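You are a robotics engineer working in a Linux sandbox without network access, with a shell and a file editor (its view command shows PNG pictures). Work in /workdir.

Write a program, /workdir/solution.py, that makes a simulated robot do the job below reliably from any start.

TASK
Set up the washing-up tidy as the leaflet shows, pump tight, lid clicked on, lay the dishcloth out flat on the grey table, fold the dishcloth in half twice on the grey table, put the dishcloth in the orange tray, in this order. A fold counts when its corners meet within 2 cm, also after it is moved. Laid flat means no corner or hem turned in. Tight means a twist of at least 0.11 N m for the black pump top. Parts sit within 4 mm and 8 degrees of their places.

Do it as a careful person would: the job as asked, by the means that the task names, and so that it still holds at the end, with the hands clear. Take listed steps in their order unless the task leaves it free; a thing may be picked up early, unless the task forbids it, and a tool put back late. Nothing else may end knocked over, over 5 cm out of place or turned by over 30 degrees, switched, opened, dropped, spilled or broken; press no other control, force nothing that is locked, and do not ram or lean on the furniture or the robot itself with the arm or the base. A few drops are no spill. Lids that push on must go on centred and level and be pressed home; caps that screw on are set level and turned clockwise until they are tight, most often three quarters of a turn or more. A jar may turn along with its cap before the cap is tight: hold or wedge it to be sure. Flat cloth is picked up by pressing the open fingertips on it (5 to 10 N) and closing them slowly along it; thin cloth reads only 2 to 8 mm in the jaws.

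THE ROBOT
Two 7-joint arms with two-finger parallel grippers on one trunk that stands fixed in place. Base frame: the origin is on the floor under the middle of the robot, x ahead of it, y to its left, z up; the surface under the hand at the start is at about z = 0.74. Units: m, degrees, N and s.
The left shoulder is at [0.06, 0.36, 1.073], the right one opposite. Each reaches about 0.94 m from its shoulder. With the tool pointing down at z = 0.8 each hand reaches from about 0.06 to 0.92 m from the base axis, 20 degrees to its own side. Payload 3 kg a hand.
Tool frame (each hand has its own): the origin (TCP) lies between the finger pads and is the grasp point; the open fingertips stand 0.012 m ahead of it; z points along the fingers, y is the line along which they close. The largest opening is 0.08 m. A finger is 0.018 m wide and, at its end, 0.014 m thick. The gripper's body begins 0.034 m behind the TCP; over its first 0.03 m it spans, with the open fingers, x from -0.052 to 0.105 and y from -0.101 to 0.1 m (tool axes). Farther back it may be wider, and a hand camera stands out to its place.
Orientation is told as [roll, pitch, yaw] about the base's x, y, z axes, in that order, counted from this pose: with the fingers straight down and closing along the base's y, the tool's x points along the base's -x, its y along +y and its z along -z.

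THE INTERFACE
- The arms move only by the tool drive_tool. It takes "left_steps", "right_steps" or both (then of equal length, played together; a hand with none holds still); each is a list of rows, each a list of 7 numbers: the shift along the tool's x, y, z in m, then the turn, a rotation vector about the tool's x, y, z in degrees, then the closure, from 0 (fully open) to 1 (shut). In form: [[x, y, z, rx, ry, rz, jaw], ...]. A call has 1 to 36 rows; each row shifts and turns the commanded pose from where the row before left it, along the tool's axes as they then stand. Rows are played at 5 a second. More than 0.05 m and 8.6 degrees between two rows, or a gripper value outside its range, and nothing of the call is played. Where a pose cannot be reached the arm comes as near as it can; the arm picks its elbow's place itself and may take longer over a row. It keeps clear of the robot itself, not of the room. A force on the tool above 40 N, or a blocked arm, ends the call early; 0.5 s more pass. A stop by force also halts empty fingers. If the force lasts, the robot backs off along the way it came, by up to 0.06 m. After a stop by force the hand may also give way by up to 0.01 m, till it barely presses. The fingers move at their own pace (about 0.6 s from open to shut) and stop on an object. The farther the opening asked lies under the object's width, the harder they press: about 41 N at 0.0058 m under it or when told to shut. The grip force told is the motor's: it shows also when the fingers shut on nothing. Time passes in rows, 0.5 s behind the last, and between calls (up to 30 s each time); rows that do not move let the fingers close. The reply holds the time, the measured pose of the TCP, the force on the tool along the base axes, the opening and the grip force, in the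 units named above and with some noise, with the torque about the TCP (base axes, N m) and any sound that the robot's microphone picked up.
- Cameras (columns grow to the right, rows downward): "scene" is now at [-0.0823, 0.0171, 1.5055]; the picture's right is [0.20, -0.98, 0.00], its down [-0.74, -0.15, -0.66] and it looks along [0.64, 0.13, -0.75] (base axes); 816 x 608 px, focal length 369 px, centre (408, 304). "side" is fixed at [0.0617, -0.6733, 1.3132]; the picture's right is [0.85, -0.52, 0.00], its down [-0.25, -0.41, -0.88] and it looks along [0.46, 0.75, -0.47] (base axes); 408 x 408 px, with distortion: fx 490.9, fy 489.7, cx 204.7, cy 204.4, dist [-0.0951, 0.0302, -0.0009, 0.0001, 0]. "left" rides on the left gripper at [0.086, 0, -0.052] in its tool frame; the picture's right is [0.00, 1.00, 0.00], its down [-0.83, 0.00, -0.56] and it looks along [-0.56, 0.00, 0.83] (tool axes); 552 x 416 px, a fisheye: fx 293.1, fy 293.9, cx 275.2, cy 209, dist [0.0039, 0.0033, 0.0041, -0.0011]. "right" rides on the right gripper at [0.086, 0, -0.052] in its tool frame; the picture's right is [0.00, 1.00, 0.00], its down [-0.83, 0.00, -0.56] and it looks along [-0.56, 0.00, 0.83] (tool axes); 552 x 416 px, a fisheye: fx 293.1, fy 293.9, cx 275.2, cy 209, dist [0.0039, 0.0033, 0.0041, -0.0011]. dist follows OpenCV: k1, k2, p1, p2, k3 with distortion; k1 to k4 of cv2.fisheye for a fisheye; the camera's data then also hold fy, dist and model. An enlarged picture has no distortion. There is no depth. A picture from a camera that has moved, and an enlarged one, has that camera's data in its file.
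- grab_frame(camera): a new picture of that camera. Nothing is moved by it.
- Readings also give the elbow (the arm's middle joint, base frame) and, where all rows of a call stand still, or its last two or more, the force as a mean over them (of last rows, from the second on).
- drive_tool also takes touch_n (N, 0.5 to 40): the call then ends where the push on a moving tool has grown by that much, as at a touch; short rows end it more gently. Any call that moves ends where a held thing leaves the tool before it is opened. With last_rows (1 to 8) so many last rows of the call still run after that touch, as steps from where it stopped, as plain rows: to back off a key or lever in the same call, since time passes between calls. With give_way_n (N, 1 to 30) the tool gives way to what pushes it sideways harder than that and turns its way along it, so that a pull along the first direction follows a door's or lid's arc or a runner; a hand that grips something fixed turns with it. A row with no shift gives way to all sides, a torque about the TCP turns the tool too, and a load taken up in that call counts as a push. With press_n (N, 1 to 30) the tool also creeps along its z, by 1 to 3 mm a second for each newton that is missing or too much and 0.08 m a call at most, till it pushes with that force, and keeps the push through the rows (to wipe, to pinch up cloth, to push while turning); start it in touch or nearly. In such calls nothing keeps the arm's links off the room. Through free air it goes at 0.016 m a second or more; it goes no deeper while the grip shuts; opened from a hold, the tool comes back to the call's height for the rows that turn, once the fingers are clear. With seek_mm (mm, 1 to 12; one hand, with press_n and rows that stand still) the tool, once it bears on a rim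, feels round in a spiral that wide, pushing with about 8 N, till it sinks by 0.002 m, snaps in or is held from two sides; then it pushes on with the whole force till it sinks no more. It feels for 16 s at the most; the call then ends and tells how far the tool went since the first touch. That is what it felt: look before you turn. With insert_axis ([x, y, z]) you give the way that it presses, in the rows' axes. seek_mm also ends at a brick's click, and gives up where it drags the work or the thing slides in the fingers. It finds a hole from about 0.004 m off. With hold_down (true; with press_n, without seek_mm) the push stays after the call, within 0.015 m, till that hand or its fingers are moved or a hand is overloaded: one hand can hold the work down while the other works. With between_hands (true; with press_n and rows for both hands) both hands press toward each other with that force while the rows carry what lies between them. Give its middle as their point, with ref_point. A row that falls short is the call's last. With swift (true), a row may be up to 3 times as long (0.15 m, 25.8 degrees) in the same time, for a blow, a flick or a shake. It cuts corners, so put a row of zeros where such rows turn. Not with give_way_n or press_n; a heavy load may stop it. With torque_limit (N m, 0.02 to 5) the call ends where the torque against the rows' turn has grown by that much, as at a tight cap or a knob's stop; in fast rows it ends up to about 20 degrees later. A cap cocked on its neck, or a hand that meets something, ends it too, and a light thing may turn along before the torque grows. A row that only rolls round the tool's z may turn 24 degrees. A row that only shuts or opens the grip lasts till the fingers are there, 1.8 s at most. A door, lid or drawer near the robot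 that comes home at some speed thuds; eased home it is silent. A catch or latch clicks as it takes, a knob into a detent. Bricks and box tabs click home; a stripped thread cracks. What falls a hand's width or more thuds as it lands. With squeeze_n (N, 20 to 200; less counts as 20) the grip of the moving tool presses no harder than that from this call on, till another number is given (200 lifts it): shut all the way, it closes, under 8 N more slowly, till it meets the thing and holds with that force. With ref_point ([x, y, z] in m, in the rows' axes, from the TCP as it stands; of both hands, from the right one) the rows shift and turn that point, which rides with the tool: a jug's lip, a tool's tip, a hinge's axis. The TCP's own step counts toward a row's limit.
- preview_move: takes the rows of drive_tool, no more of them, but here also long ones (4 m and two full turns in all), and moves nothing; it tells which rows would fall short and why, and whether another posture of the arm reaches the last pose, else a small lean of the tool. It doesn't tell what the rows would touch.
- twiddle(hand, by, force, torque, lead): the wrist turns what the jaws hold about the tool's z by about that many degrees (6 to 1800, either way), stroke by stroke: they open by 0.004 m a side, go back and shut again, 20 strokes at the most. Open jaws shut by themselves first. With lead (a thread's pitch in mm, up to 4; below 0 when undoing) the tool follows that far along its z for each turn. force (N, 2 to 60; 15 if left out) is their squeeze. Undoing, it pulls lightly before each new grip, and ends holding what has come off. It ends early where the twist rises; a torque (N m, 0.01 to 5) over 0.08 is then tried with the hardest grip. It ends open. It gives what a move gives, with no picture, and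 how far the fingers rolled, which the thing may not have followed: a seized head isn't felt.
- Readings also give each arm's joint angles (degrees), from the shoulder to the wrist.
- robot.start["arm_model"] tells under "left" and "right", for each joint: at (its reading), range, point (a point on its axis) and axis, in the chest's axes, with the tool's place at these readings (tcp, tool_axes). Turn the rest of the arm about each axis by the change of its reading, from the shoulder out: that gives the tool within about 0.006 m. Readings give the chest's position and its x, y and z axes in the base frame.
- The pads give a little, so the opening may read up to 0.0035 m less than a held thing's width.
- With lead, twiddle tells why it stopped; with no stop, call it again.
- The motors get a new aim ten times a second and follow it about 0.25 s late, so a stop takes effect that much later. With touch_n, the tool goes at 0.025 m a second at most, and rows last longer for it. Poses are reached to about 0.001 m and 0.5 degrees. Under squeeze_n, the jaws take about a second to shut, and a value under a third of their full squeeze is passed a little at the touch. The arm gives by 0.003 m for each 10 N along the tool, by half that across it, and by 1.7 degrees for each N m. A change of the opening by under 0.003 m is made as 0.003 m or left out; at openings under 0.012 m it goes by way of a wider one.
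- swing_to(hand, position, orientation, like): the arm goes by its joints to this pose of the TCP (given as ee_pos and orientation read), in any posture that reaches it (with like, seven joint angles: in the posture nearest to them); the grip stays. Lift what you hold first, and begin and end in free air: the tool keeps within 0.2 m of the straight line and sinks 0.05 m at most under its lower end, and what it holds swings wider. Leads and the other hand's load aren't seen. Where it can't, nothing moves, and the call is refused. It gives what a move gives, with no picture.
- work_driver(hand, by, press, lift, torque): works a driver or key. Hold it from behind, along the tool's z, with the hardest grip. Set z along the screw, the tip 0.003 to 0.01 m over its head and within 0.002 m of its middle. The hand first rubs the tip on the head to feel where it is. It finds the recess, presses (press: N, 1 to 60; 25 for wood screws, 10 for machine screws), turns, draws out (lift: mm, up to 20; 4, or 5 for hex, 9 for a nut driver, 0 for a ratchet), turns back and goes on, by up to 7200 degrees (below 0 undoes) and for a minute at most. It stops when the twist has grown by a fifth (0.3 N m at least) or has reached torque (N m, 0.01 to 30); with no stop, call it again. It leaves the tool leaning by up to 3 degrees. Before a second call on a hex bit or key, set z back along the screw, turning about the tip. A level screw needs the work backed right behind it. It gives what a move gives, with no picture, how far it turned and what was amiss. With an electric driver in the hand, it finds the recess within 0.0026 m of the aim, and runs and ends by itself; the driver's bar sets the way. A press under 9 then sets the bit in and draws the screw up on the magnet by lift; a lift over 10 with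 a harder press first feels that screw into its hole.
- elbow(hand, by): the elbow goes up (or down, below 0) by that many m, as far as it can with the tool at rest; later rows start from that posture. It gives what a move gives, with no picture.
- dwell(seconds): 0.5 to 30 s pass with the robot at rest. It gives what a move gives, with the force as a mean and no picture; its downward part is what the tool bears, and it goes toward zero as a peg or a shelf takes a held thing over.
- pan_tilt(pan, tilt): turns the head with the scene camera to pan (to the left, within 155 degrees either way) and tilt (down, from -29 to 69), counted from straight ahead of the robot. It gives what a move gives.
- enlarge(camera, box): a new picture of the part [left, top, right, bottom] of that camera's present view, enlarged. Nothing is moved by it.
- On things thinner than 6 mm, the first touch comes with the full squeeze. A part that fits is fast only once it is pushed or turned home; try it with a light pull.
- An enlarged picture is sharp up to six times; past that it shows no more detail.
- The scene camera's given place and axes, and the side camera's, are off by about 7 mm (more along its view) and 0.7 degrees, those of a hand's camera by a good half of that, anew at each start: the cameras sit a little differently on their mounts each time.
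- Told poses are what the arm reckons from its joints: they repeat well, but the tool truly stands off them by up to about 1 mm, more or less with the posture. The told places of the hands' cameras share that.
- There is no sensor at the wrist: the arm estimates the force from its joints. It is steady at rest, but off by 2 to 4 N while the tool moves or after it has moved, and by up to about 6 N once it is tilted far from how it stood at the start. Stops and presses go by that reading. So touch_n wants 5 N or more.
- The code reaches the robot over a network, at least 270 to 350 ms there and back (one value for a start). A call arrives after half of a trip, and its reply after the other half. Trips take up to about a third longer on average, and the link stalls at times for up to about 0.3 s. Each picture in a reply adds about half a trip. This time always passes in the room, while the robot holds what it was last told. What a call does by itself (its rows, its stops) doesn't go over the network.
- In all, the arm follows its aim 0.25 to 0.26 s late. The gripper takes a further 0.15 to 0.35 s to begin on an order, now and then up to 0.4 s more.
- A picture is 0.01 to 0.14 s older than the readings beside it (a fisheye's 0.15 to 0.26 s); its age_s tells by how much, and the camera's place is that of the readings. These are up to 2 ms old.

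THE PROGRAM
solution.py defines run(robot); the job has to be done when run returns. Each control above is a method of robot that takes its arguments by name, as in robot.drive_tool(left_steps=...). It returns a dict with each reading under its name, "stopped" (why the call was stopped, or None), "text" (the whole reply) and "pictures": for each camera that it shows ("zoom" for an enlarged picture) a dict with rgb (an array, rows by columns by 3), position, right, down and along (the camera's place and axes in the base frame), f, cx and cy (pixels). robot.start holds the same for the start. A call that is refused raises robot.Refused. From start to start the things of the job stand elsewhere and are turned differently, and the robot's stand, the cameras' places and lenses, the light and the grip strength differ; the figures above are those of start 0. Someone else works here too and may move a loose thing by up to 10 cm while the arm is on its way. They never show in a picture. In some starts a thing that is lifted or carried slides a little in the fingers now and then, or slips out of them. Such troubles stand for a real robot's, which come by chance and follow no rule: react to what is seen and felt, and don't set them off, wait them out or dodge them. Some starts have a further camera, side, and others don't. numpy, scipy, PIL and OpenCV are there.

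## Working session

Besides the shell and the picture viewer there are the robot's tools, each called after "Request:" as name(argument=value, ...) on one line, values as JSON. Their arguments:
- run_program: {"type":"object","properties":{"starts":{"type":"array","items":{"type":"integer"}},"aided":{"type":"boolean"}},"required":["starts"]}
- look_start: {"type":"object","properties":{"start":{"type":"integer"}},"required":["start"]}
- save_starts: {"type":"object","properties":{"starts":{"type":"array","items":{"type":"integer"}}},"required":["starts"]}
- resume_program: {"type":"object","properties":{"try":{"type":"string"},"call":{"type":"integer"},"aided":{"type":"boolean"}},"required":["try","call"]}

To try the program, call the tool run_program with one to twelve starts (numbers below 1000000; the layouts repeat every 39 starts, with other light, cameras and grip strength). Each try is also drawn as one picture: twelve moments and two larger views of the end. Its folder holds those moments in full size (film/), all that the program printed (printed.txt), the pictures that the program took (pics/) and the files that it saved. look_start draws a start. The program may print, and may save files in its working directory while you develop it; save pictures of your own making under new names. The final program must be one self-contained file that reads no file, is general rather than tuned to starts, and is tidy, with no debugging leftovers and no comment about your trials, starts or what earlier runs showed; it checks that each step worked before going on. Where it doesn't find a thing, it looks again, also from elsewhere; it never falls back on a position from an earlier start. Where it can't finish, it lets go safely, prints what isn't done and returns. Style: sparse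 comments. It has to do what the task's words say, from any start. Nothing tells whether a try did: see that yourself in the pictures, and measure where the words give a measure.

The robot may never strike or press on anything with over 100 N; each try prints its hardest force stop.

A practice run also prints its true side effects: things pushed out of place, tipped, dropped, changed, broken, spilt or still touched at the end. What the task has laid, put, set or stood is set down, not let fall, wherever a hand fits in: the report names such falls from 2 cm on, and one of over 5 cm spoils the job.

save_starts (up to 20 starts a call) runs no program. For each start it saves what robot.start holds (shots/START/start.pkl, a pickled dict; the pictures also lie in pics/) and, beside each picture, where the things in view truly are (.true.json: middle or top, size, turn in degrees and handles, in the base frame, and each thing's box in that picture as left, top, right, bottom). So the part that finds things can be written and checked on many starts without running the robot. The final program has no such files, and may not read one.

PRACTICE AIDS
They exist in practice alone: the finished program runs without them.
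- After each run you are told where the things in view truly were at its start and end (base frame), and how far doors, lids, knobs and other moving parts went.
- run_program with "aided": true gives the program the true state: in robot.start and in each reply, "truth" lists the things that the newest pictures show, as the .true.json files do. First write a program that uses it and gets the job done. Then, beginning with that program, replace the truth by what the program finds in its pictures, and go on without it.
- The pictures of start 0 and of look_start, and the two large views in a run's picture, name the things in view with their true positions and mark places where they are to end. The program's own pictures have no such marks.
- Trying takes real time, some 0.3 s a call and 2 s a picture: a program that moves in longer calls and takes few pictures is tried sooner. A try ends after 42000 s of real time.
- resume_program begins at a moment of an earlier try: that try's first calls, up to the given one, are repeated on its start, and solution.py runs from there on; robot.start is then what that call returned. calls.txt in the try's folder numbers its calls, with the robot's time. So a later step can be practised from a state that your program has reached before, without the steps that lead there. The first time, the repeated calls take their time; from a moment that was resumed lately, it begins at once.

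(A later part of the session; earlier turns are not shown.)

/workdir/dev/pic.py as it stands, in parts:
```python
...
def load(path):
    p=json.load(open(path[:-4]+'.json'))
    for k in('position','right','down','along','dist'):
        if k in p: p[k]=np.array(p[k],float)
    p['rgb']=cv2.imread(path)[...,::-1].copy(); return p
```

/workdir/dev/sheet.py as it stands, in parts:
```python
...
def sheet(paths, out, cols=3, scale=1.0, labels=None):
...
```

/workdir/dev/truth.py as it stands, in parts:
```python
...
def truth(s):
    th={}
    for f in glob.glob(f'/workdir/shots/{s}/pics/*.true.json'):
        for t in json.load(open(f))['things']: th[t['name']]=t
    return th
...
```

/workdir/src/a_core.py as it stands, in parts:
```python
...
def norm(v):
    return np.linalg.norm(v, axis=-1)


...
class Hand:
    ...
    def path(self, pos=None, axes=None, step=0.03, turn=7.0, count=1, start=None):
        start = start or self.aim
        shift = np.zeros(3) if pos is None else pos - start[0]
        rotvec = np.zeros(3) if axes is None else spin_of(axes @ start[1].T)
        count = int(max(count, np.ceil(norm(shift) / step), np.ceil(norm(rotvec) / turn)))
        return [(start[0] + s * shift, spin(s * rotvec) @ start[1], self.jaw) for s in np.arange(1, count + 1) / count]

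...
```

```bash
cd /workdir; ls runs/012_start93 runs/007_start50 runs/007_start50/pics runs/007_start50/film; cat runs/007_start50/calls.txt | head -80; python3 - <<'E'
import json,glob
for f in sorted(glob.glob('shots/0/pics/*scene.true.json')):
    for t in json.load(open(f)) if isinstance(json.load(open(f)),list) else json.load(open(f)).get('things',[]):
        if 'cloth' in t['name'] or 'tray' in t['name']: print(t)
E
```

```text
runs/007_start50:
calls.txt
film
film.png
log.txt
pics
printed.txt
solution.py
top1.png
top2.png
top3.png
top4.png

runs/007_start50/film:
00_0s.png
01_8s.png
02_19s.png
03_36s.png
04_42s.png
05_49s.png
06_54s.png
07_60s.png
08_66s.png
09_81s.png
10_88s.png
11_88s.png

runs/007_start50/pics:
000_left.json
000_left.png
000_right.json
000_right.png
000_scene.json
000_scene.png
000_side.json
000_side.png
002_zoom.json
002_zoom.png
012_zoom.json
012_zoom.png
023_zoom.json
023_zoom.png
028_zoom.json
028_zoom.png
040_zoom.json
040_zoom.png
046_zoom.json
046_zoom.png

runs/012_start93:
calls.txt
film
film.png
log.txt
pics
printed.txt
rec.pkl
solution.py
1 3.3 s drive_tool
2 3.6 s enlarge
3 8.4 s drive_tool
4 11.2 s drive_tool
5 19.3 s drive_tool
6 21.5 s drive_tool
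7 24.0 s drive_tool
8 27.8 s drive_tool
9 28.1 s enlarge
10 32.7 s drive_tool
11 36.1 s drive_tool
12 39.7 s drive_tool
13 40.7 s drive_tool
14 41.8 s drive_tool
15 42.9 s drive_tool
16 43.9 s drive_tool
17 44.9 s drive_tool
18 45.3 s enlarge
19 49.1 s drive_tool
20 51.6 s drive_tool
21 54.0 s drive_tool
22 54.3 s enlarge
23 59.5 s drive_tool
24 66.0 s drive_tool
25 69.1 s drive_tool
26 70.4 s drive_tool
27 71.7 s drive_tool
28 73.0 s drive_tool
29 75.2 s drive_tool
30 75.5 s enlarge
31 80.8 s drive_tool
32 83.6 s drive_tool
33 87.8 s drive_tool
34 88.1 s enlarge
{'name': 'dishcloth', 'centre': [0.654, 0.066, 0.756], 'corners': [[0.758, 0.13, 0.756], [0.691, 0.191, 0.741], [0.571, 0.058, 0.749], [0.685, -0.021, 0.741]], 'top_z': 0.805, 'own_corners': [[0.624, 0.073, 0.741], [0.607, 0.003, 0.748], [0.685, -0.021, 0.741], [0.691, 0.191, 0.741]], 'lies_open': 0.28, 'box': [405, 257, 476, 310]}
{'name': 'tray', 'top': [0.556, -0.181, 0.744], 'size': [0.184, 0.234], 'yaw': -96.0}
{'name': 'orange tray', 'centre': [0.556, -0.181, 0.751], 'size': [0.19, 0.24, 0.022], 'yaw': -96.0, 'tilt': 0, 'foot_top_z': [0.74, 0.762], 'box': [490, 285, 576, 377]}
```

```bash
cd /workdir; cat dev/lib0.py; cat dev/fake.py; cat dev/sheet.py dev/pic.py dev/truth.py dev/rec.py; cat dev/lg.sh
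```

```text
import numpy as np, cv2, time, pickle
from scipy.spatial.transform import Rotation as Rot
R0=np.diag([-1.,1,-1])
def ori(roll=0,pitch=0,yaw=0): return Rot.from_euler('xyz',[roll,pitch,yaw],degrees=True).as_matrix()@R0
def rv(v): return Rot.from_rotvec(v,degrees=True).as_matrix()
def logR(R): return Rot.from_matrix(R).as_rotvec(degrees=True)
A=np.array
def proj(p,X):
    d=np.array(X)-p['position']
    return A([p['cx']+p['f']*d@p['right']/(d@p['along']), p['cy']+p['f']*d@p['down']/(d@p['along'])])
class Bot:
    def __init__(s,robot):
        s.r=robot; s.st=dict(robot.start); s.jaw={h:0. if s.st[h+'_finger_gap']>0.075 else (1. if s.st[h+'_grasp_force']>5 else 1-s.st[h+'_finger_gap']/0.08) for h in('left','right')}
        s.truth={}; s.take(robot.start); s.t0=time.time(); s.scene=robot.start.get('pictures',{}).get('scene')
    def take(s,r):
        s.st.update({k:v for k,v in r.items() if k!='pictures'})
        for t in r.get('truth',[]) or []: s.truth[t['name']]=t
        return r
    def pose(s,h): return A(s.st[h+'_ee_pos']),ori(*s.st[h+'_orientation'])
    def rows(s,h,way,n):
        p,R=s.pose(h); j=s.jaw[h]; out=[]
        for (q,Q,k),m in zip(way,n):
            q=p if q is None else A(q,float); Q=R if Q is None else Q; k=j if k is None else k
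            w=logR(R.T@Q)/m; d=(q-p)/m
            for i in range(m):
                out.append([*map(float,R.T@d),*map(float,w),float(j+(k-j)*(i+1)/m)]); R=R@rv(w)
            p,j=q,k
        s.jaw[h]=j
        return out
    def go(s,step=0.04,turn=8,n=None,left=None,right=None,say=True,**kw):
        ways={h:w for h,w in(('left',left),('right',right)) if w}
        L=len(next(iter(ways.values()))); cnt=[1]*L
        for h,w in ways.items():
            p,R=s.pose(h)
            for i,(q,Q,k) in enumerate(w):
                q=p if q is None else A(q,float); Q=R if Q is None else Q
                cnt[i]=max(cnt[i],int(np.ceil(np.linalg.norm(q-p)/step)),int(np.ceil(np.linalg.norm(logR(R.T@Q))/turn)))
                p,R=q,Q
        if n: cnt=[max(a,b) for a,b in zip(cnt,n if hasattr(n,'__len__') else [n]*L)]
        rows={h+'_steps':s.rows(h,w,cnt) for h,w in ways.items()}
        for i in range(0,sum(cnt),36):
            r=s.take(s.r.drive_tool(**{k:v[i:i+36] for k,v in rows.items()},**kw))
            if say: s.say(r,ways)
            if r['stopped']: break
        return r
    def say(s,r,hs):
        known=('stopped','text','t','chest position','chest axes','head pan, tilt','pictures','truth')
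        extra={k:v for k,v in r.items() if k not in known and not k.startswith(('left','right'))}
        print('t %.1f (%.0fs)'%(r['t'],time.time()-s.t0),*[(h[0],r[h+'_ee_pos'],r[h+'_orientation'],'F',r[h+'_ft_force'],'T',r[h+'_ft_torque'],'gap',r[h+'_finger_gap'],r[h+'_grasp_force']) for h in hs],r['stopped'] or '',extra or '')
    def zoom(s,X,rad,cam='scene'):
        if s.scene is None: s.scene=s.r.grab_frame(camera='scene')['pictures']['scene']
        p=s.scene; c=proj(p,X); k=p['f']*rad/((A(X)-p['position'])@p['along'])
        r=s.take(s.r.enlarge(camera='scene',box=[int(max(0,c[0]-k*1.34)),int(max(0,c[1]-k)),int(min(816,c[0]+k*1.34)),int(min(608,c[1]+k))]))
        return r['pictures']['zoom']
    def grab(s,cam): return s.take(s.r.grab_frame(camera=cam))['pictures'][cam]
    def cloth(s):
        c=s.truth['dishcloth']; print('   cloth',c['own_corners'],c['lies_open'],c['top_z'],{k:v for k,v in c.items() if k not in('own_corners','lies_open','top_z','name','centre','corners')}); return A(c['own_corners'])
import os,sys
def setup():
    sys.stdout=open('log.txt','w',buffering=1)
    return int(os.getcwd().split('start')[-1].split('_')[0])
def project(p,X):
    d=np.asarray(X,float)-p['position']; x=d@p['right']; y=d@p['down']; z=d@p['along']
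    if p.get('model')=='fisheye':
        r=np.hypot(x,y)+1e-12; t=np.arctan2(r,z); k=p['dist']; t2=t*t
        s=t*(1+t2*(k[0]+t2*(k[1]+t2*(k[2]+t2*k[3]))))/r
    else: s=1/np.maximum(z,1e-6)
    return np.stack([p['cx']+p['f']*x*s,p['cy']+p.get('fy',p['f'])*y*s],-1)
def topview(p,c,half,res=0.001,z=0.742):
    n=int(round(2*half/res)); g=(np.arange(n)-n/2+0.5)*res
    X=np.stack(np.broadcast_arrays(c[0]-g[:,None],c[1]-g[None,:],z),-1)
    uv=project(p,X).astype(np.float32)
    return cv2.remap(np.ascontiguousarray(p['rgb']),uv[...,0],uv[...,1],cv2.INTER_LINEAR),X
def green(im):
    f=cv2.GaussianBlur(im.astype(np.float32),(0,0),1)+4
    m=(f[...,1]/np.maximum(f[...,0],f[...,2])>1.15).astype(np.uint8)
    return cv2.morphologyEx(m,cv2.MORPH_CLOSE,cv2.getStructuringElement(cv2.MORPH_ELLIPSE,(15,15)))
def yawof(d): return np.degrees(np.arctan2(d[1],d[0]))
def wrap(a,p=360): return (a+p/2)%p-p/2
class Rec:
    def __init__(s,r): s._r=r; s.start=r.start; s.Refused=r.Refused; s.log=[('start',{},{k:v for k,v in r.start.items() if k!='pictures'})]
    def __getattr__(s,n):
        f=getattr(s._r,n)
        def g(**kw):
            r=f(**kw); s.log.append((n,kw,{k:v for k,v in r.items() if k!='pictures'})); pickle.dump(s.log,open('rec.pkl','wb')); return r
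        return g
CAM=A([0.086,0,-0.052]); AL=A([-0.56,0,0.83])
def campose(target,dist,yaw,el):
    R=ori(0,34-el,yaw); c=A(target)-dist*(R@AL); return c-R@CAM,R
def hzoom(b,h,X,rad):
    p,R=b.pose(h); cam={'position':p+R@CAM,'right':R[:,1],'down':R@A([-0.828,0,-0.561]),'along':R@A([-0.561,0,0.828]),'f':293.,'cx':275.,'cy':209.,'model':'fisheye','dist':[0,0,0,0]}
    c=project(cam,X); k=293*rad/np.linalg.norm(A(X)-cam['position'])
    return b.take(b.r.enlarge(camera=h,box=[int(max(0,c[0]-k)),int(max(0,c[1]-k)),int(min(552,c[0]+k)),int(min(416,c[1]+k))]))['pictures']['zoom']
"""Kinematic stand-in for the robot: only for catching coding errors and timing plans."""
import sys; sys.path.insert(0,'/workdir/dev')
import numpy as np, mod
from mod import *
from truth import truth, start
class Fake:
    class Refused(Exception): pass
    def __init__(s,n):
        s.start=dict(start(n)); s.T=truth(n); s.start['truth']=list(s.T.values()); s.b=Body(s); s.t=0; s.first=True
        s.q={h.name:h.q for h in (s.b.left,s.b.right)}; s.gap={'left':0.08,'right':0.08}
    def reply(s):
        r={'t':s.t,'stopped':None,'text':'','pictures':s.start['pictures']}
        for h in (s.b.left,s.b.right):
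            p,a=h.chain.pose(s.q[h.name]); n=h.name
            r.update({n+'_ee_pos':p.round(4).tolist(),n+'_orientation':Rotation.from_matrix(a*[-1,1,-1]).as_euler('xyz',degrees=True).round(1).tolist(),n+'_ft_force':[0,0,0],n+'_ft_torque':[0,0,0],n+'_joint angles':s.q[n].round(1).tolist(),n+'_finger_gap':s.gap[n],n+'_grasp_force':0})
        return r
    def swing_to(s,hand,position,orientation,like): s.q[hand]=np.array(like); s.t+=2; return s.reply()
    def drive_tool(s,left_steps=None,right_steps=None,**kw):
        for h,rows in ((s.b.left,left_steps),(s.b.right,right_steps)):
            if not rows: continue
            p,a=h.chain.pose(s.q[h.name])
            for r in rows:
                assert norm(np.array(r[:3]))<0.0501 and (norm(np.array(r[3:6]))<8.6 or abs(r[5])<24.01),r
                p=p+a@r[:3]; a=a@spin(r[3:6]); s.q[h.name]=h.chain.approach(s.q[h.name],p,a,3); s.gap[h.name]=0.08*(1-r[6])
        s.t+=0.8+0.2*len(left_steps or right_steps); return s.reply()
    def __getattr__(s,n): return lambda **kw: s.reply()
import sys, numpy as np, cv2
def sheet(paths, out, cols=3, scale=1.0, labels=None):
    ims=[]
    for i,p in enumerate(paths):
        im=cv2.imread(p) if isinstance(p,str) else p.copy()
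        if scale!=1: im=cv2.resize(im,None,fx=scale,fy=scale,interpolation=cv2.INTER_AREA if scale<1 else cv2.INTER_CUBIC)
        lab=labels[i] if labels else (p.replace('/pics','')[-28:] if isinstance(p,str) else str(i))
        cv2.putText(im,str(lab),(4,14),0,0.45,(0,255,255),1)
        ims.append(im)
    h=max(i.shape[0] for i in ims); w=max(i.shape[1] for i in ims)
    rows=(len(ims)+cols-1)//cols
    S=np.zeros((rows*h,cols*w,3),np.uint8)
    for i,im in enumerate(ims):
        r,c=divmod(i,cols); S[r*h:r*h+im.shape[0],c*w:c*w+im.shape[1]]=im
    cv2.imwrite(out,S)
if __name__=='__main__':
    sheet(sys.argv[4:],sys.argv[1],int(sys.argv[2]),float(sys.argv[3]))
import json,cv2,numpy as np
def load(path):
    p=json.load(open(path[:-4]+'.json'))
    for k in('position','right','down','along','dist'):
        if k in p: p[k]=np.array(p[k],float)
    p['rgb']=cv2.imread(path)[...,::-1].copy(); return p
import json,glob,pickle,numpy as np
def truth(s):
    th={}
    for f in glob.glob(f'/workdir/shots/{s}/pics/*.true.json'):
        for t in json.load(open(f))['things']: th[t['name']]=t
    return th
def start(s): return pickle.load(open(f'/workdir/shots/{s}/start.pkl','rb'))
import pickle
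def rec(path):
    out=[]
    with open(path+'/rec.pkl','rb') as f:
        while True:
            try: out.append(pickle.load(f))
            except EOFError: return out
#!/bin/bash
cat "$@" | sed -e "s/'T', \[[^]]*\], //g" -e 's/{.*}//' -e "s/[(),']//g" | cut -c1-${W:-200}
```

View /workdir/runs/007_start50/film.png

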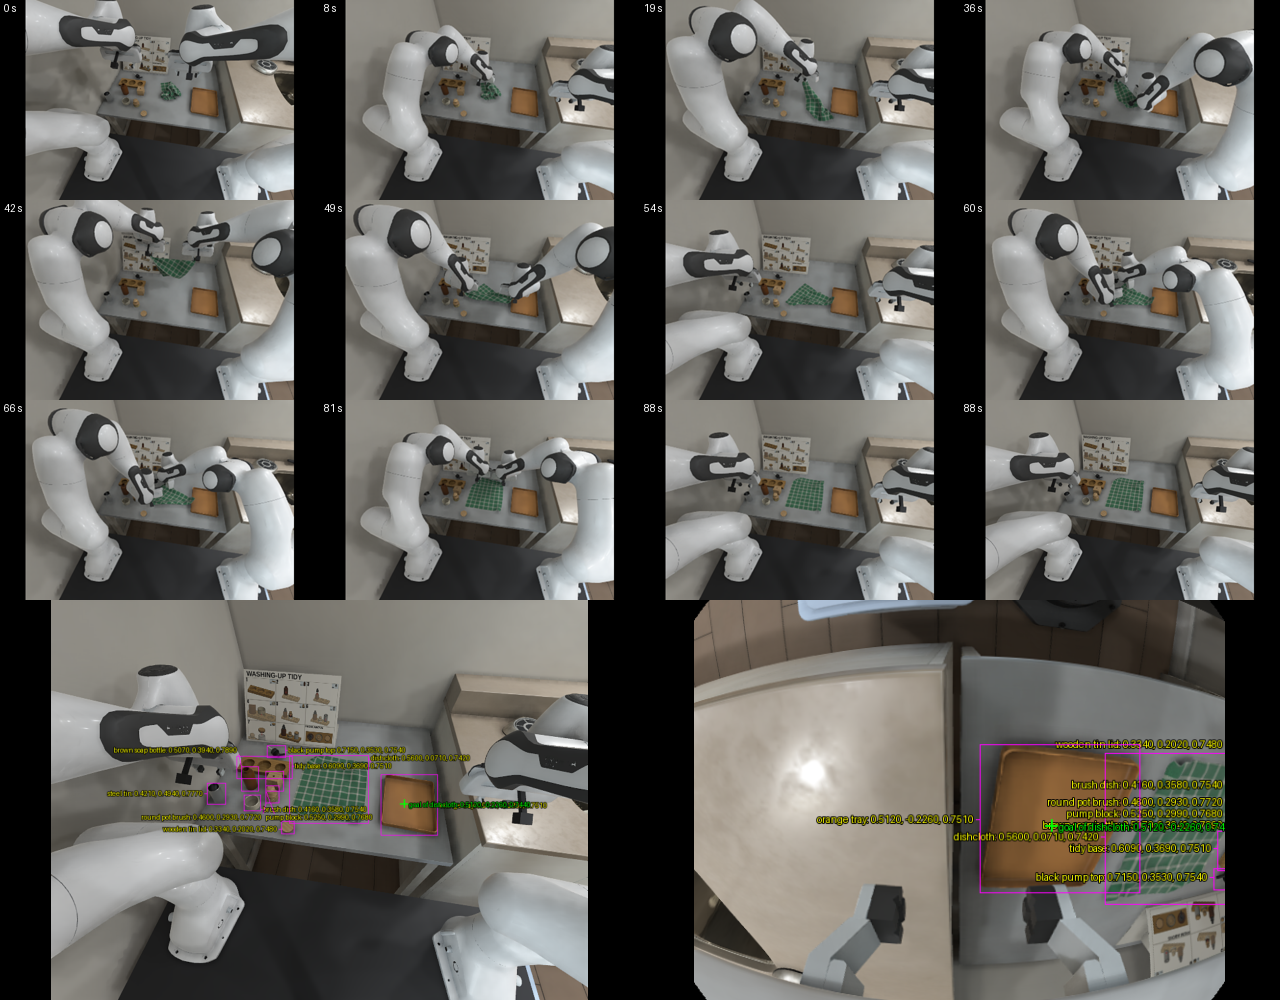

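```bash
cd /workdir; cat runs/007_start50/solution.py | tail -90; python3 dev/sheet.py dev/v/a.png 3 0.7 runs/007_start50/pics/0*zoom.png; python3 -c "
import cv2;print(cv2.imread('runs/007_start50/pics/046_zoom.png').shape)"
```

```text
import sys; sys.path.insert(0,'/workdir/dev')
from lib0 import *
N=[0]
def look(b):
    b.go(left=[([0.35,0.4,1.0],ori(),0.4)],right=[([0.35,-0.35,1.0],ori(),0.4)],say=False)
    p=b.zoom([0.55,0.05,0.74],0.23); C=b.cloth()
    im,X=topview(p,[0.55,0.05],0.3); m=green(im); N[0]+=1
    cv2.imwrite('top%d.png'%N[0],im[...,::-1])
    D=[]
    for c in C:
        w=(m>0)&(np.linalg.norm(X[...,:2]-c[:2],axis=-1)<0.04)
        d=X[w].mean(0)-c if w.any() else C.mean(0)-c; d[2]=0; D.append(d/np.linalg.norm(d))
    return C,D
def pinch(b,**hs):
    w={}
    for h,(c,d) in hs.items():
        q=c+d*0.02; y=wrap(yawof(d)-90-(20 if h=='right' else -20),180)+(20 if h=='right' else -20); w[h]=(q,ori(0,0,y))
    b.go(**{h:[([q[0],q[1],0.85],R,0.4),([q[0],q[1],0.76],R,0.4),([q[0],q[1],0.753],R,0.4)] for h,(q,R) in w.items()},n=[1,1,3])
    b.go(**{h:[(None,None,0.4),(None,None,1)] for h in w},n=[3,1],press_n=7)
def release(b,*hs):
    b.go(**{h:[(None,None,0.45),(b.pose(h)[0]+[0,0,0.08],None,0.45)] for h in hs},n=[3,3])
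def two(b,C,D,i,j,L,sgn,depth,rot):
    if C[i][1]<C[j][1]: i,j=j,i
    pinch(b,left=(C[i],D[i]),right=(C[j],D[j]))
    x0=0.7 if sgn<0 else 0.36; z=0.74+depth+0.04
    Rl,Rr=(ori(),ori()) if rot is None else (ori(0,0,rot),ori(0,0,-rot))
    b.go(left=[(b.pose('left')[0]+[0,0,0.1],None,1),([x0,0.05+L/2-0.04,z],Rl,1)],right=[(b.pose('right')[0]+[0,0,0.1],None,1),([x0,0.05-L/2+0.04,z],Rr,1)],step=0.03)
    for k in range(5):
        e=0.04-0.008*(k+1)
        b.go(left=[([x0,0.05+L/2-e,z],Rl,1)],right=[([x0,0.05-L/2+e,z],Rr,1)],n=1)
        if abs(b.st['left_ft_force'][1]-b.st['right_ft_force'][1])>9: break
    e+=0.006
    b.zoom([x0,0.05,z-0.12],0.22); b.cloth()
    x1=x0+sgn*(depth+0.03)
    path=[(x0+sgn*0.03,z-0.06),(x0+sgn*depth*0.6,0.74+depth*0.42),(x1-sgn*0.02,0.78),(x1,0.757)]
    b.go(left=[([x,0.05+L/2-e,zz],Rl,1) for x,zz in path],right=[([x,0.05-L/2+e,zz],Rr,1) for x,zz in path],step=0.025)
    release(b,'left','right')
def run(robot):
    S=setup(); b=Bot(robot); k=S//39
    C,D=look(b)
    pinch(b,left=(C[3],D[3]))
    p=b.pose('left')[0]; R=b.pose('left')[1]
    if k%2==0:
        b.go(left=[(p+[0,0,0.2],R,1),([0.62,-0.08,1.16],ori(),1),([0.6,-0.04,1.08],ori(),1),([0.45,0.12,0.9],ori(0,0,30),1),([0.35,0.21,0.76],ori(0,0,40),1)],step=0.03)
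    else:
        b.go(left=[(p+[0,0,0.2],R,1),([0.36,-0.1,1.16],ori(),1),([0.4,-0.06,1.08],ori(),1),([0.55,0.07,0.9],ori(0,0,-30),1),([0.68,0.17,0.76],ori(0,0,-45),1)],step=0.03)
    release(b,'left')
    C,D=look(b)
    two(b,C,D,3,1,0.37,-1,0.2,None)
    C,D=look(b)
    a=3 if C[3][1]>C[1][1] else 1
    two(b,C,D,a,2 if a==3 else 0,0.235,[-1,1][k%2],0.3,[None,None,40,-40][k%4])
    C,D=look(b)
(608, 816, 3)
```

View /workdir/dev/v/a.png

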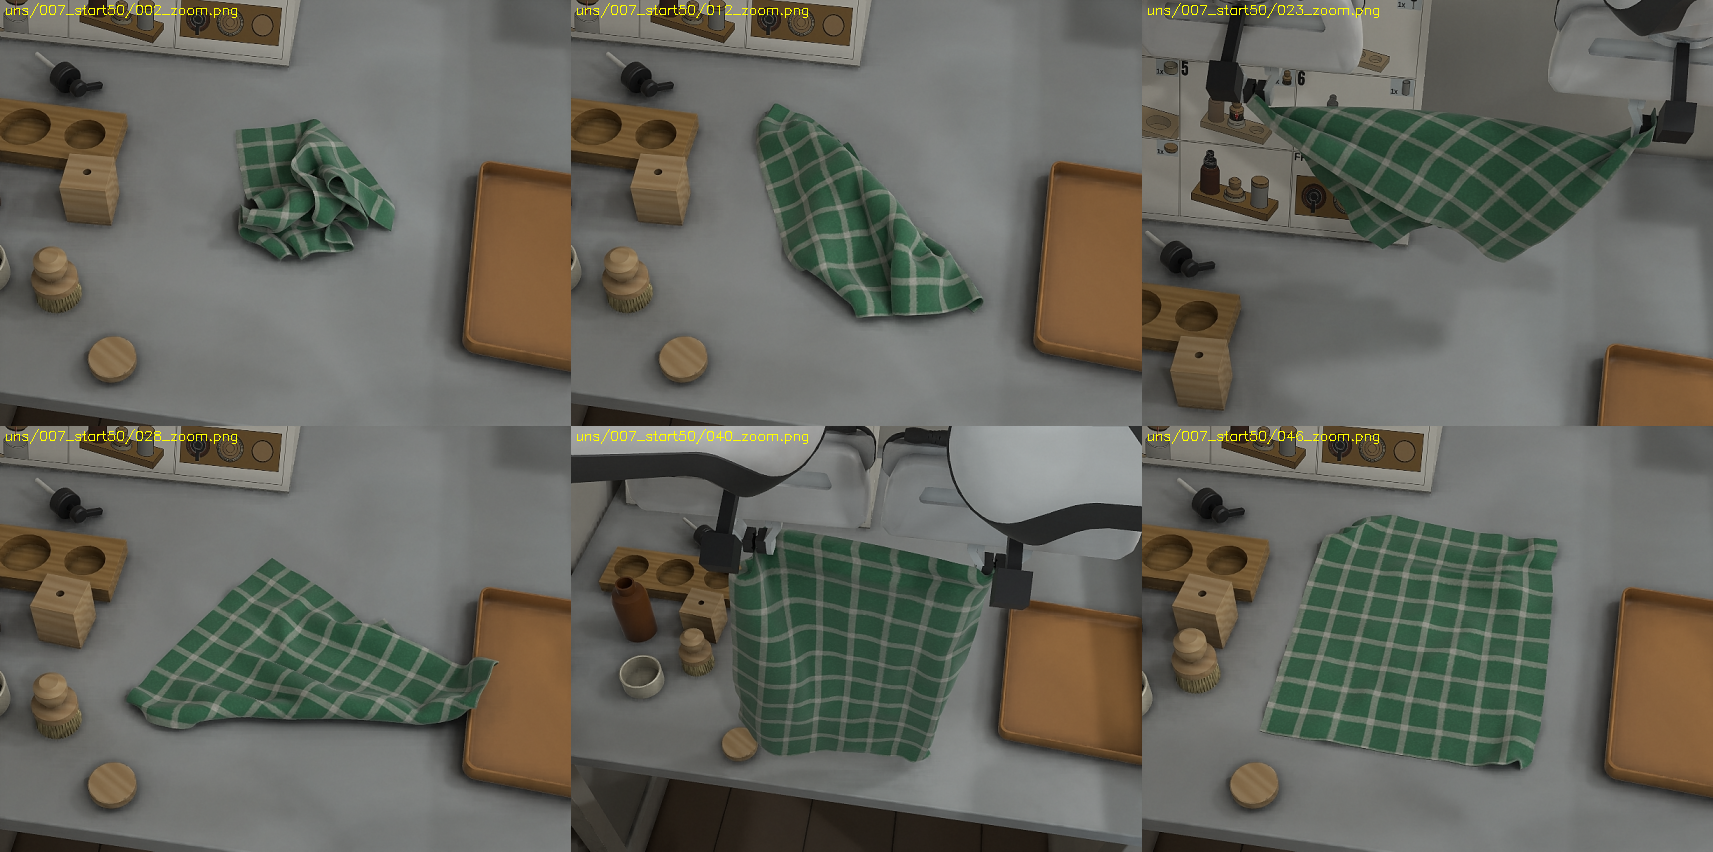

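```bash
cd /workdir; cat > dev/lay.py <<'E'
import sys; sys.path.insert(0,'/workdir/dev')
import numpy as np, cv2
from truth import truth
from sheet import sheet
ims=[]
S=330
def px(p): return (int((0.72-p[1])*S),int((1.18-p[0])*S))
def rect(c,size,yaw):
    a=np.radians(yaw); R=np.array([[np.cos(a),-np.sin(a)],[np.sin(a),np.cos(a)]])
    return [np.array(c[:2])+R@(np.array(s)*size[:2]/2) for s in((1,1),(1,-1),(-1,-1),(-1,1))]
for s in range(20):
    T=truth(s); im=np.full((int(0.98*S),int(1.12*S),3),40,np.uint8)
    t=T['grey table']; cv2.fillPoly(im,[np.array([px(p) for p in rect(t['top'],np.array([0.705,0.89]),0)])],(150,150,150))
    for n,t in T.items():
        if 'size' not in t or 'centre' not in t: continue
        col={'orange tray':(0,120,240),'tidy base':(30,90,150),'pump block':(60,60,220),'tidy leaflet':(255,255,255)}.get(n,(120,120,120))
        sz=np.array(t['size'],float)
        if n=='tidy leaflet': sz=np.array([0.43,0.2,0])
        cv2.fillPoly(im,[np.array([px(p) for p in rect(t['centre'],sz,t['yaw'])])],col)
    c=T['dishcloth']; cv2.fillPoly(im,[np.array([px(p) for p in c['corners']])],(60,160,60))
    for x in(0.4,0.6,0.8): cv2.line(im,px((x,0.7)),px((x,-0.4)),(90,90,90),1)
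    for y in(-0.2,0,0.2,0.4): cv2.line(im,px((0.2,y)),px((1.2,y)),(90,90,90),1)
    cv2.polylines(im,[np.array([px(p) for p in rect(c['centre'],np.array([0.31,0.26]),0)])],True,(0,255,0),1)
    ims.append(im)
sheet(ims,'dev/v/a.png',5,1)
E
python3 dev/lay.py
```

```text
(no output)
```

View /workdir/dev/v/a.png

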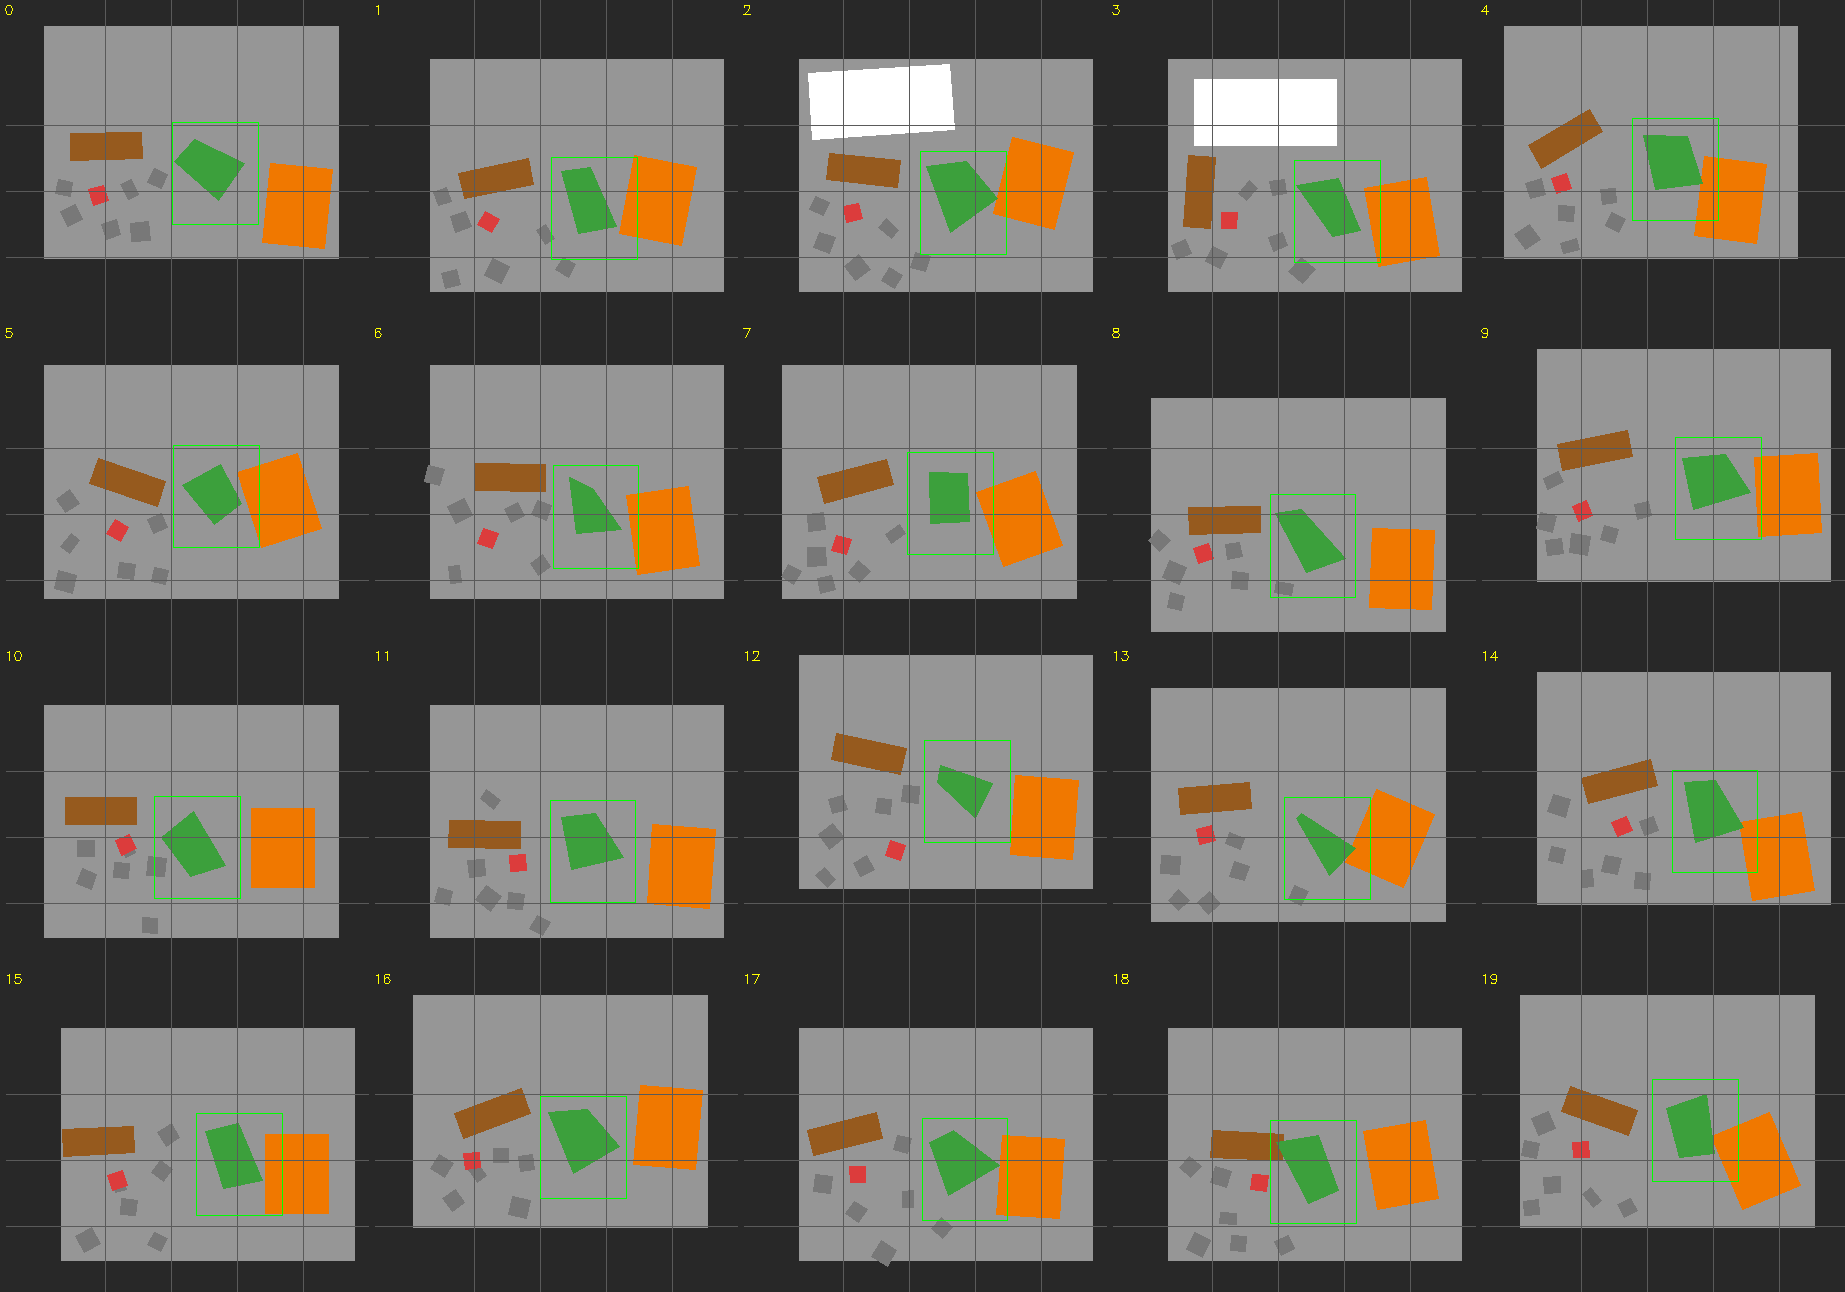

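```bash
cd /workdir; grep -h "cloth" runs/007_start*/log.txt | cut -c1-150 | awk 'NR%6==0'; cat > dev/lay2.py <<'E'
import sys; sys.path.insert(0,'/workdir/dev')
import numpy as np, cv2
from truth import truth
def R(y):
    a=np.radians(y); return np.array([[np.cos(a),-np.sin(a)],[np.sin(a),np.cos(a)]])
def sdf(P,c,size,yaw):
    d=np.abs((P-np.array(c[:2]))@R(yaw))-np.array(size[:2])/2
    return np.linalg.norm(np.maximum(d,0),axis=-1)+np.minimum(d.max(-1),0)
t=np.linspace(-1,1,17)
rim=np.vstack([np.c_[t,np.ones(17)],np.c_[t,-np.ones(17)],np.c_[np.ones(17),t],np.c_[-np.ones(17),t]])*[0.155,0.13]
for s in range(20):
    T=truth(s); tb=T['grey table']['top']
    g=np.stack(np.meshgrid(np.arange(0.35,0.85,0.01),np.arange(-0.15,0.35,0.01),indexing='ij'),-1).reshape(-1,2)
    res={}
    for yaw in range(-90,90,5):
        P=g[:,None]+rim@R(yaw).T
        d=-sdf(P,tb,(0.705,0.89),0)
        for n in('orange tray','tidy base','pump block'):
            d=np.minimum(d,sdf(P,T[n]['centre'],T[n]['size'],T[n]['yaw']))
        d=np.minimum(d,sdf(P,(tb[0]+0.205,tb[1]+0.17),(0.22,0.46),0))
        d=d.min(1); i=d.argmax(); res[yaw]=(round(d[i],3),g[i].round(2))
    b=max(res,key=lambda y:res[y][0])
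    print(s,'front %.3f'%(tb[0]-0.3525),'best',b,res[b],'long along x',res[0],'long along y',res[-90])
E
python3 dev/lay2.py
```

```text
   cloth [[0.562, 0.175, 0.741], [0.609, 0.028, 0.741], [0.61, 0.181, 0.743], [0.503, 0.224, 0.761]] 0.42 0.789 {}
   cloth [[0.411, 0.074, 0.744], [0.439, -0.048, 0.751], [0.762, -0.009, 0.741], [0.711, 0.141, 0.75]] 0.74 0.764 {}
   cloth [[0.402, 0.214, 0.741], [0.397, -0.045, 0.742], [0.711, -0.061, 0.748], [0.695, 0.166, 0.741]] 0.94 0.758 {}
   cloth [[0.664, -0.124, 0.741], [0.516, -0.139, 0.788], [0.707, -0.086, 0.784], [0.476, -0.019, 0.741]] 0.32 0.806 {}
0 front 0.396 best -5 (np.float64(0.057), array([0.62, 0.1 ])) long along x (np.float64(0.049), array([0.63, 0.11])) long along y (np.float64(0.03), array([0.68, 0.1 ]))
1 front 0.296 best -10 (np.float64(0.028), array([ 0.57, -0.15])) long along x (np.float64(0.013), array([0.57, 0.33])) long along y (np.float64(0.025), array([0.45, 0.14]))
2 front 0.296 best -90 (np.float64(0.025), array([0.45, 0.13])) long along x (np.float64(0.014), array([0.47, 0.09])) long along y (np.float64(0.025), array([0.45, 0.13]))
3 front 0.296 best 0 (np.float64(0.06), array([0.52, 0.13])) long along x (np.float64(0.06), array([0.52, 0.13])) long along y (np.float64(0.035), array([0.47, 0.13]))
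4 front 0.396 best 85 (np.float64(0.031), array([0.57, 0.24])) long along x (np.float64(0.03), array([0.58, 0.22])) long along y (np.float64(0.028), array([0.57, 0.24]))
5 front 0.345 best 15 (np.float64(0.019), array([ 0.63, -0.12])) long along x (np.float64(0.008), array([0.63, 0.33])) long along y (np.float64(0.008), array([0.49, 0.14]))
6 front 0.345 best -90 (np.float64(0.03), array([0.51, 0.14])) long along x (np.float64(0.018), array([0.62, 0.29])) long along y (np.float64(0.03), array([0.51, 0.14]))
7 front 0.345 best -80 (np.float64(0.03), array([0.53, 0.17])) long along x (np.float64(0.01), array([0.51, 0.14])) long along y (np.float64(0.025), array([0.51, 0.18]))
8 front 0.245 best 0 (np.float64(0.038), array([ 0.75, -0.11])) long along x (np.float64(0.038), array([ 0.75, -0.11])) long along y (np.float64(0.035), array([ 0.73, -0.11]))
9 front 0.396 best -80 (np.float64(0.056), array([0.61, 0.1 ])) long along x (np.float64(0.054), array([0.61, 0.06])) long along y (np.float64(0.055), array([0.58, 0.09]))
10 front 0.296 best 0 (np.float64(0.043), array([0.5 , 0.13])) long along x (np.float64(0.043), array([0.5 , 0.13])) long along y (np.float64(0.021), array([ 0.84, -0.12]))
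11 front 0.296 best 0 (np.float64(0.053), array([0.51, 0.06])) long along x (np.float64(0.053), array([0.51, 0.06])) long along y (np.float64(0.029), array([0.56, 0.06]))
12 front 0.446 best -90 (np.float64(0.042), array([0.62, 0.16])) long along x (np.float64(0.025), array([0.71, 0.05])) long along y (np.float64(0.042), array([0.62, 0.16]))
13 front 0.345 best -90 (np.float64(0.035), array([0.51, 0.19])) long along x (np.float64(0.013), array([0.52, 0.14])) long along y (np.float64(0.035), array([0.51, 0.19]))
14 front 0.396 best -80 (np.float64(0.029), array([0.58, 0.17])) long along x (np.float64(0.02), array([0.57, 0.08])) long along y (np.float64(0.025), array([ 0.84, -0.15]))
15 front 0.296 best 0 (np.float64(0.064), array([0.52, 0.11])) long along x (np.float64(0.064), array([0.52, 0.11])) long along y (np.float64(0.044), array([0.47, 0.12]))
16 front 0.396 best -90 (np.float64(0.035), array([0.56, 0.11])) long along x (np.float64(0.023), array([0.58, 0.08])) long along y (np.float64(0.035), array([0.56, 0.11]))
17 front 0.296 best -5 (np.float64(0.047), array([0.53, 0.11])) long along x (np.float64(0.043), array([0.5 , 0.11])) long along y (np.float64(0.039), array([0.48, 0.13]))
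18 front 0.296 best -90 (np.float64(0.023), array([0.59, 0.28])) long along x (np.float64(0.016), array([0.57, 0.3 ])) long along y (np.float64(0.023), array([0.59, 0.28]))
19 front 0.396 best 15 (np.float64(0.014), array([ 0.6 , -0.12])) long along x (np.float64(0.008), array([0.68, 0.34])) long along y (np.float64(0.009), array([0.54, 0.21]))
```

```bash
cd /workdir; W=230 bash dev/lg.sh runs/007_start50/log.txt; python3 - <<'E'
import cv2,numpy as np
im=cv2.imread('/workdir/runs/007_start50/top4.png'); cv2.imwrite('/workdir/dev/v/a.png',cv2.resize(im[100:520,100:500],None,fx=2.2,fy=2.2,interpolation=cv2.INTER_CUBIC))
E
```

```text
   cloth [[0.535 0.049 0.741] [0.5 0.018 0.761] [0.539 -0.049 0.741] [0.661 0.136 0.741]] 0.29 0.811 
t 8.4 29s l [0.6574 0.1162 0.7539] [-0.2 -0.3 -11.5] F [-0.2 -0.7 0.0] gap 0.048 0.1  
t 11.2 68s l [0.6586 0.1153 0.7532] [-0.3 -0.2 -11.6] F [-0.6 -0.3 7.4] gap 0.0022 45.9  
t 19.3 188s l [0.5658 0.0822 0.8796] [-0.1 0.1 -31.6] F [0.3 -0.6 0.1] gap 0.0021 45.0  
t 21.5 222s l [0.6792 0.1711 0.7569] [0.0 0.3 -44.6] F [-0.3 -0.4 0.5] gap 0.0021 44.5  
t 24.0 247s l [0.679 0.1712 0.8373] [0.2 0.1 -45.0] F [0.6 -0.8 -1.3] gap 0.0441 0.2  
   cloth [[0.463 0.03 0.741] [0.436 -0.067 0.742] [0.559 0.048 0.741] [0.687 0.182 0.741]] 0.39 0.79 
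t 32.7 277s l [0.6783 0.1644 0.7542] [0.1 -0.1 -30.1] F [-0.2 -0.3 0.4] gap 0.0471 0.0 r [0.4533 -0.0554 0.7547] [0.3 -0.2 -55.0] F [-0.4 -0.6 4.5] gap 0.0479 0.0  
t 36.1 316s l [0.6791 0.1641 0.7534] [0.0 -0.5 -30.3] F [-1.1 -0.5 8.0] gap 0.0025 45.2 r [0.4541 -0.0548 0.7546] [0.2 -0.3 -54.6] F [1.6 0.0 5.8] gap 0.0025 41.6  
t 39.7 356s l [0.6991 0.1946 0.9762] [0.2 0.2 0.2] F [-0.1 -0.1 -2.0] gap 0.0024 45.0 r [0.6991 -0.0974 0.977] [0.2 0.0 -0.7] F [-1.3 1.2 -0.4] gap 0.0024 40.2  
t 40.7 365s l [0.7006 0.2023 0.9793] [0.2 0.2 0.1] F [0.5 -1.2 -0.9] gap 0.0024 45.7 r [0.6997 -0.103 0.9798] [0.2 0.0 0.2] F [-0.7 -0.4 1.1] gap 0.0024 40.2  
t 41.8 374s l [0.7002 0.2119 0.9803] [-0.3 0.1 0.1] F [0.2 -1.5 -1.5] gap 0.0024 44.7 r [0.6998 -0.1109 0.9793] [-0.3 0.0 0.2] F [1.0 -0.5 0.7] gap 0.0024 40.0  
t 42.9 385s l [0.6993 0.2183 0.9798] [0.3 -0.3 -0.2] F [0.3 -2.0 -1.5] gap 0.0024 44.9 r [0.7005 -0.1195 0.9805] [0.2 0.1 0.1] F [-1.2 -0.3 -0.1] gap 0.0024 39.9  
t 43.9 394s l [0.7004 0.2261 0.9799] [-0.3 0.2 0.2] F [-0.2 -3.4 -1.2] gap 0.0024 44.2 r [0.7003 -0.1262 0.9803] [-0.3 -0.1 0.0] F [-1.2 1.3 -0.2] gap 0.0024 40.5  
t 44.9 403s l [0.6999 0.2349 0.9812] [0.2 -0.4 -0.4] F [0.2 -5.2 -1.3] gap 0.0024 45.1 r [0.6997 -0.133 0.9806] [0.4 0.0 0.0] F [-0.6 4.2 -0.8] gap 0.0024 40.5  
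   cloth [[0.665 -0.022 0.832] [0.709 -0.134 0.979] [0.704 0.11 0.798] [0.693 0.235 0.97]] 0.26 0.993 
t 49.1 458s l [0.509 0.2278 0.7908] [-0.1 0.1 0.0] F [0.3 -2.2 -0.5] gap 0.0024 44.7 r [0.5087 -0.1319 0.7891] [0.0 0.1 -0.2] F [0.0 2.9 -0.3] gap 0.0024 40.5 stopped in row 15 left hand: the force on the tool passed its limit at 
t 51.6 478s l [0.5079 0.2292 0.87] [0.0 0.1 0.0] F [0.8 -0.5 -1.0] gap 0.0443 0.1 r [0.5084 -0.1324 0.8685] [0.0 0.0 -0.2] F [0.6 0.1 -0.6] gap 0.0443 0.1  
   cloth [[0.59 -0.039 0.743] [0.505 -0.145 0.778] [0.664 0.094 0.741] [0.442 0.202 0.741]] 0.55 0.789 
t 59.5 502s l [0.4504 0.185 0.7538] [0.4 0.2 24.2] F [-1.8 1.2 9.1] gap 0.0474 0.5 r [0.6471 0.0824 0.7535] [-0.5 -0.1 -59.3] F [-0.4 -1.0 5.0] gap 0.0474 0.3  
t 66.0 581s l [0.4515 0.1848 0.7544] [0.0 -0.1 24.2] F [2.9 -1.8 5.7] gap 0.003 19.0 r [0.6463 0.0836 0.7537] [-0.1 -0.2 -59.5] F [-3.3 1.3 8.7] gap 0.0027 6.8  
t 69.1 618s l [0.3941 0.1456 0.9693] [1.0 -4.1 5.7] F [-2.0 -2.5 -0.5] gap 0.003 18.6 r [0.5122 0.022 0.965] [-3.0 0.9 -36.6] F [-2.1 -2.8 1.1] gap 0.0026 7.0 stopped in row 12 left hand: the force on the tool passed its limit at 
t 70.4 630s l [0.3817 0.1378 0.9898] [1.7 -4.5 2.1] F [-0.1 -1.0 -0.9] gap 0.003 19.0 r [0.4944 0.0134 0.9859] [-3.0 1.1 -32.7] F [-0.6 1.4 0.6] gap 0.0026 6.7 stopped in row 3 left hand: the force on the tool passed its limit at 
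t 71.7 644s l [0.3702 0.1297 1.0112] [2.5 -7.6 -3.8] F [-1.2 -1.7 0.4] gap 0.003 18.2 r [0.4767 0.0025 1.007] [-3.8 1.6 -29.9] F [2.7 2.3 -0.2] gap 0.0026 6.3 stopped in row 3 left hand: the force on the tool passed its limit at 5
t 73.0 658s l [0.3603 0.1315 1.0282] [2.8 -5.8 -4.7] F [-0.2 -1.1 -0.4] gap 0.003 18.5 r [0.4554 -0.0172 1.0274] [-3.0 2.4 -24.2] F [1.4 0.1 0.5] gap 0.0026 6.6 stopped in row 3 right hand: the force on the tool passed its limit a
t 75.2 678s l [0.3591 0.156 1.0813] [-0.5 0.6 0.5] F [-2.7 -15.1 -0.7] gap 0.0027 45.3 r [0.3588 -0.0557 1.0811] [0.4 -0.7 0.3] F [1.7 13.7 -0.5] gap 0.0021 44.9  
   cloth [[0.344 0.195 0.79] [0.356 -0.029 0.766] [0.347 -0.056 1.081] [0.346 0.159 1.054]] 0.12 1.083 
t 80.8 764s l [0.6946 0.1519 0.7618] [-0.1 0.0 -0.2] F [-3.3 -11.0 -1.6] gap 0.0027 45.0 r [0.6879 -0.0545 0.7572] [0.2 -0.4 0.5] F [-0.4 9.3 5.8] gap 0.0019 45.1  
t 83.6 811s l [0.6946 0.1507 0.7622] [-1.1 1.1 0.4] F [0.4 -1.2 -1.3] gap 0.0147 0.1 r [0.6878 -0.0504 0.7608] [0.9 -1.6 1.5] F [0.2 -0.6 0.6] gap 0.0149 0.1  
   cloth [[0.402 0.214 0.741] [0.397 -0.045 0.742] [0.711 -0.061 0.748] [0.695 0.166 0.741]] 0.94 0.758 
```

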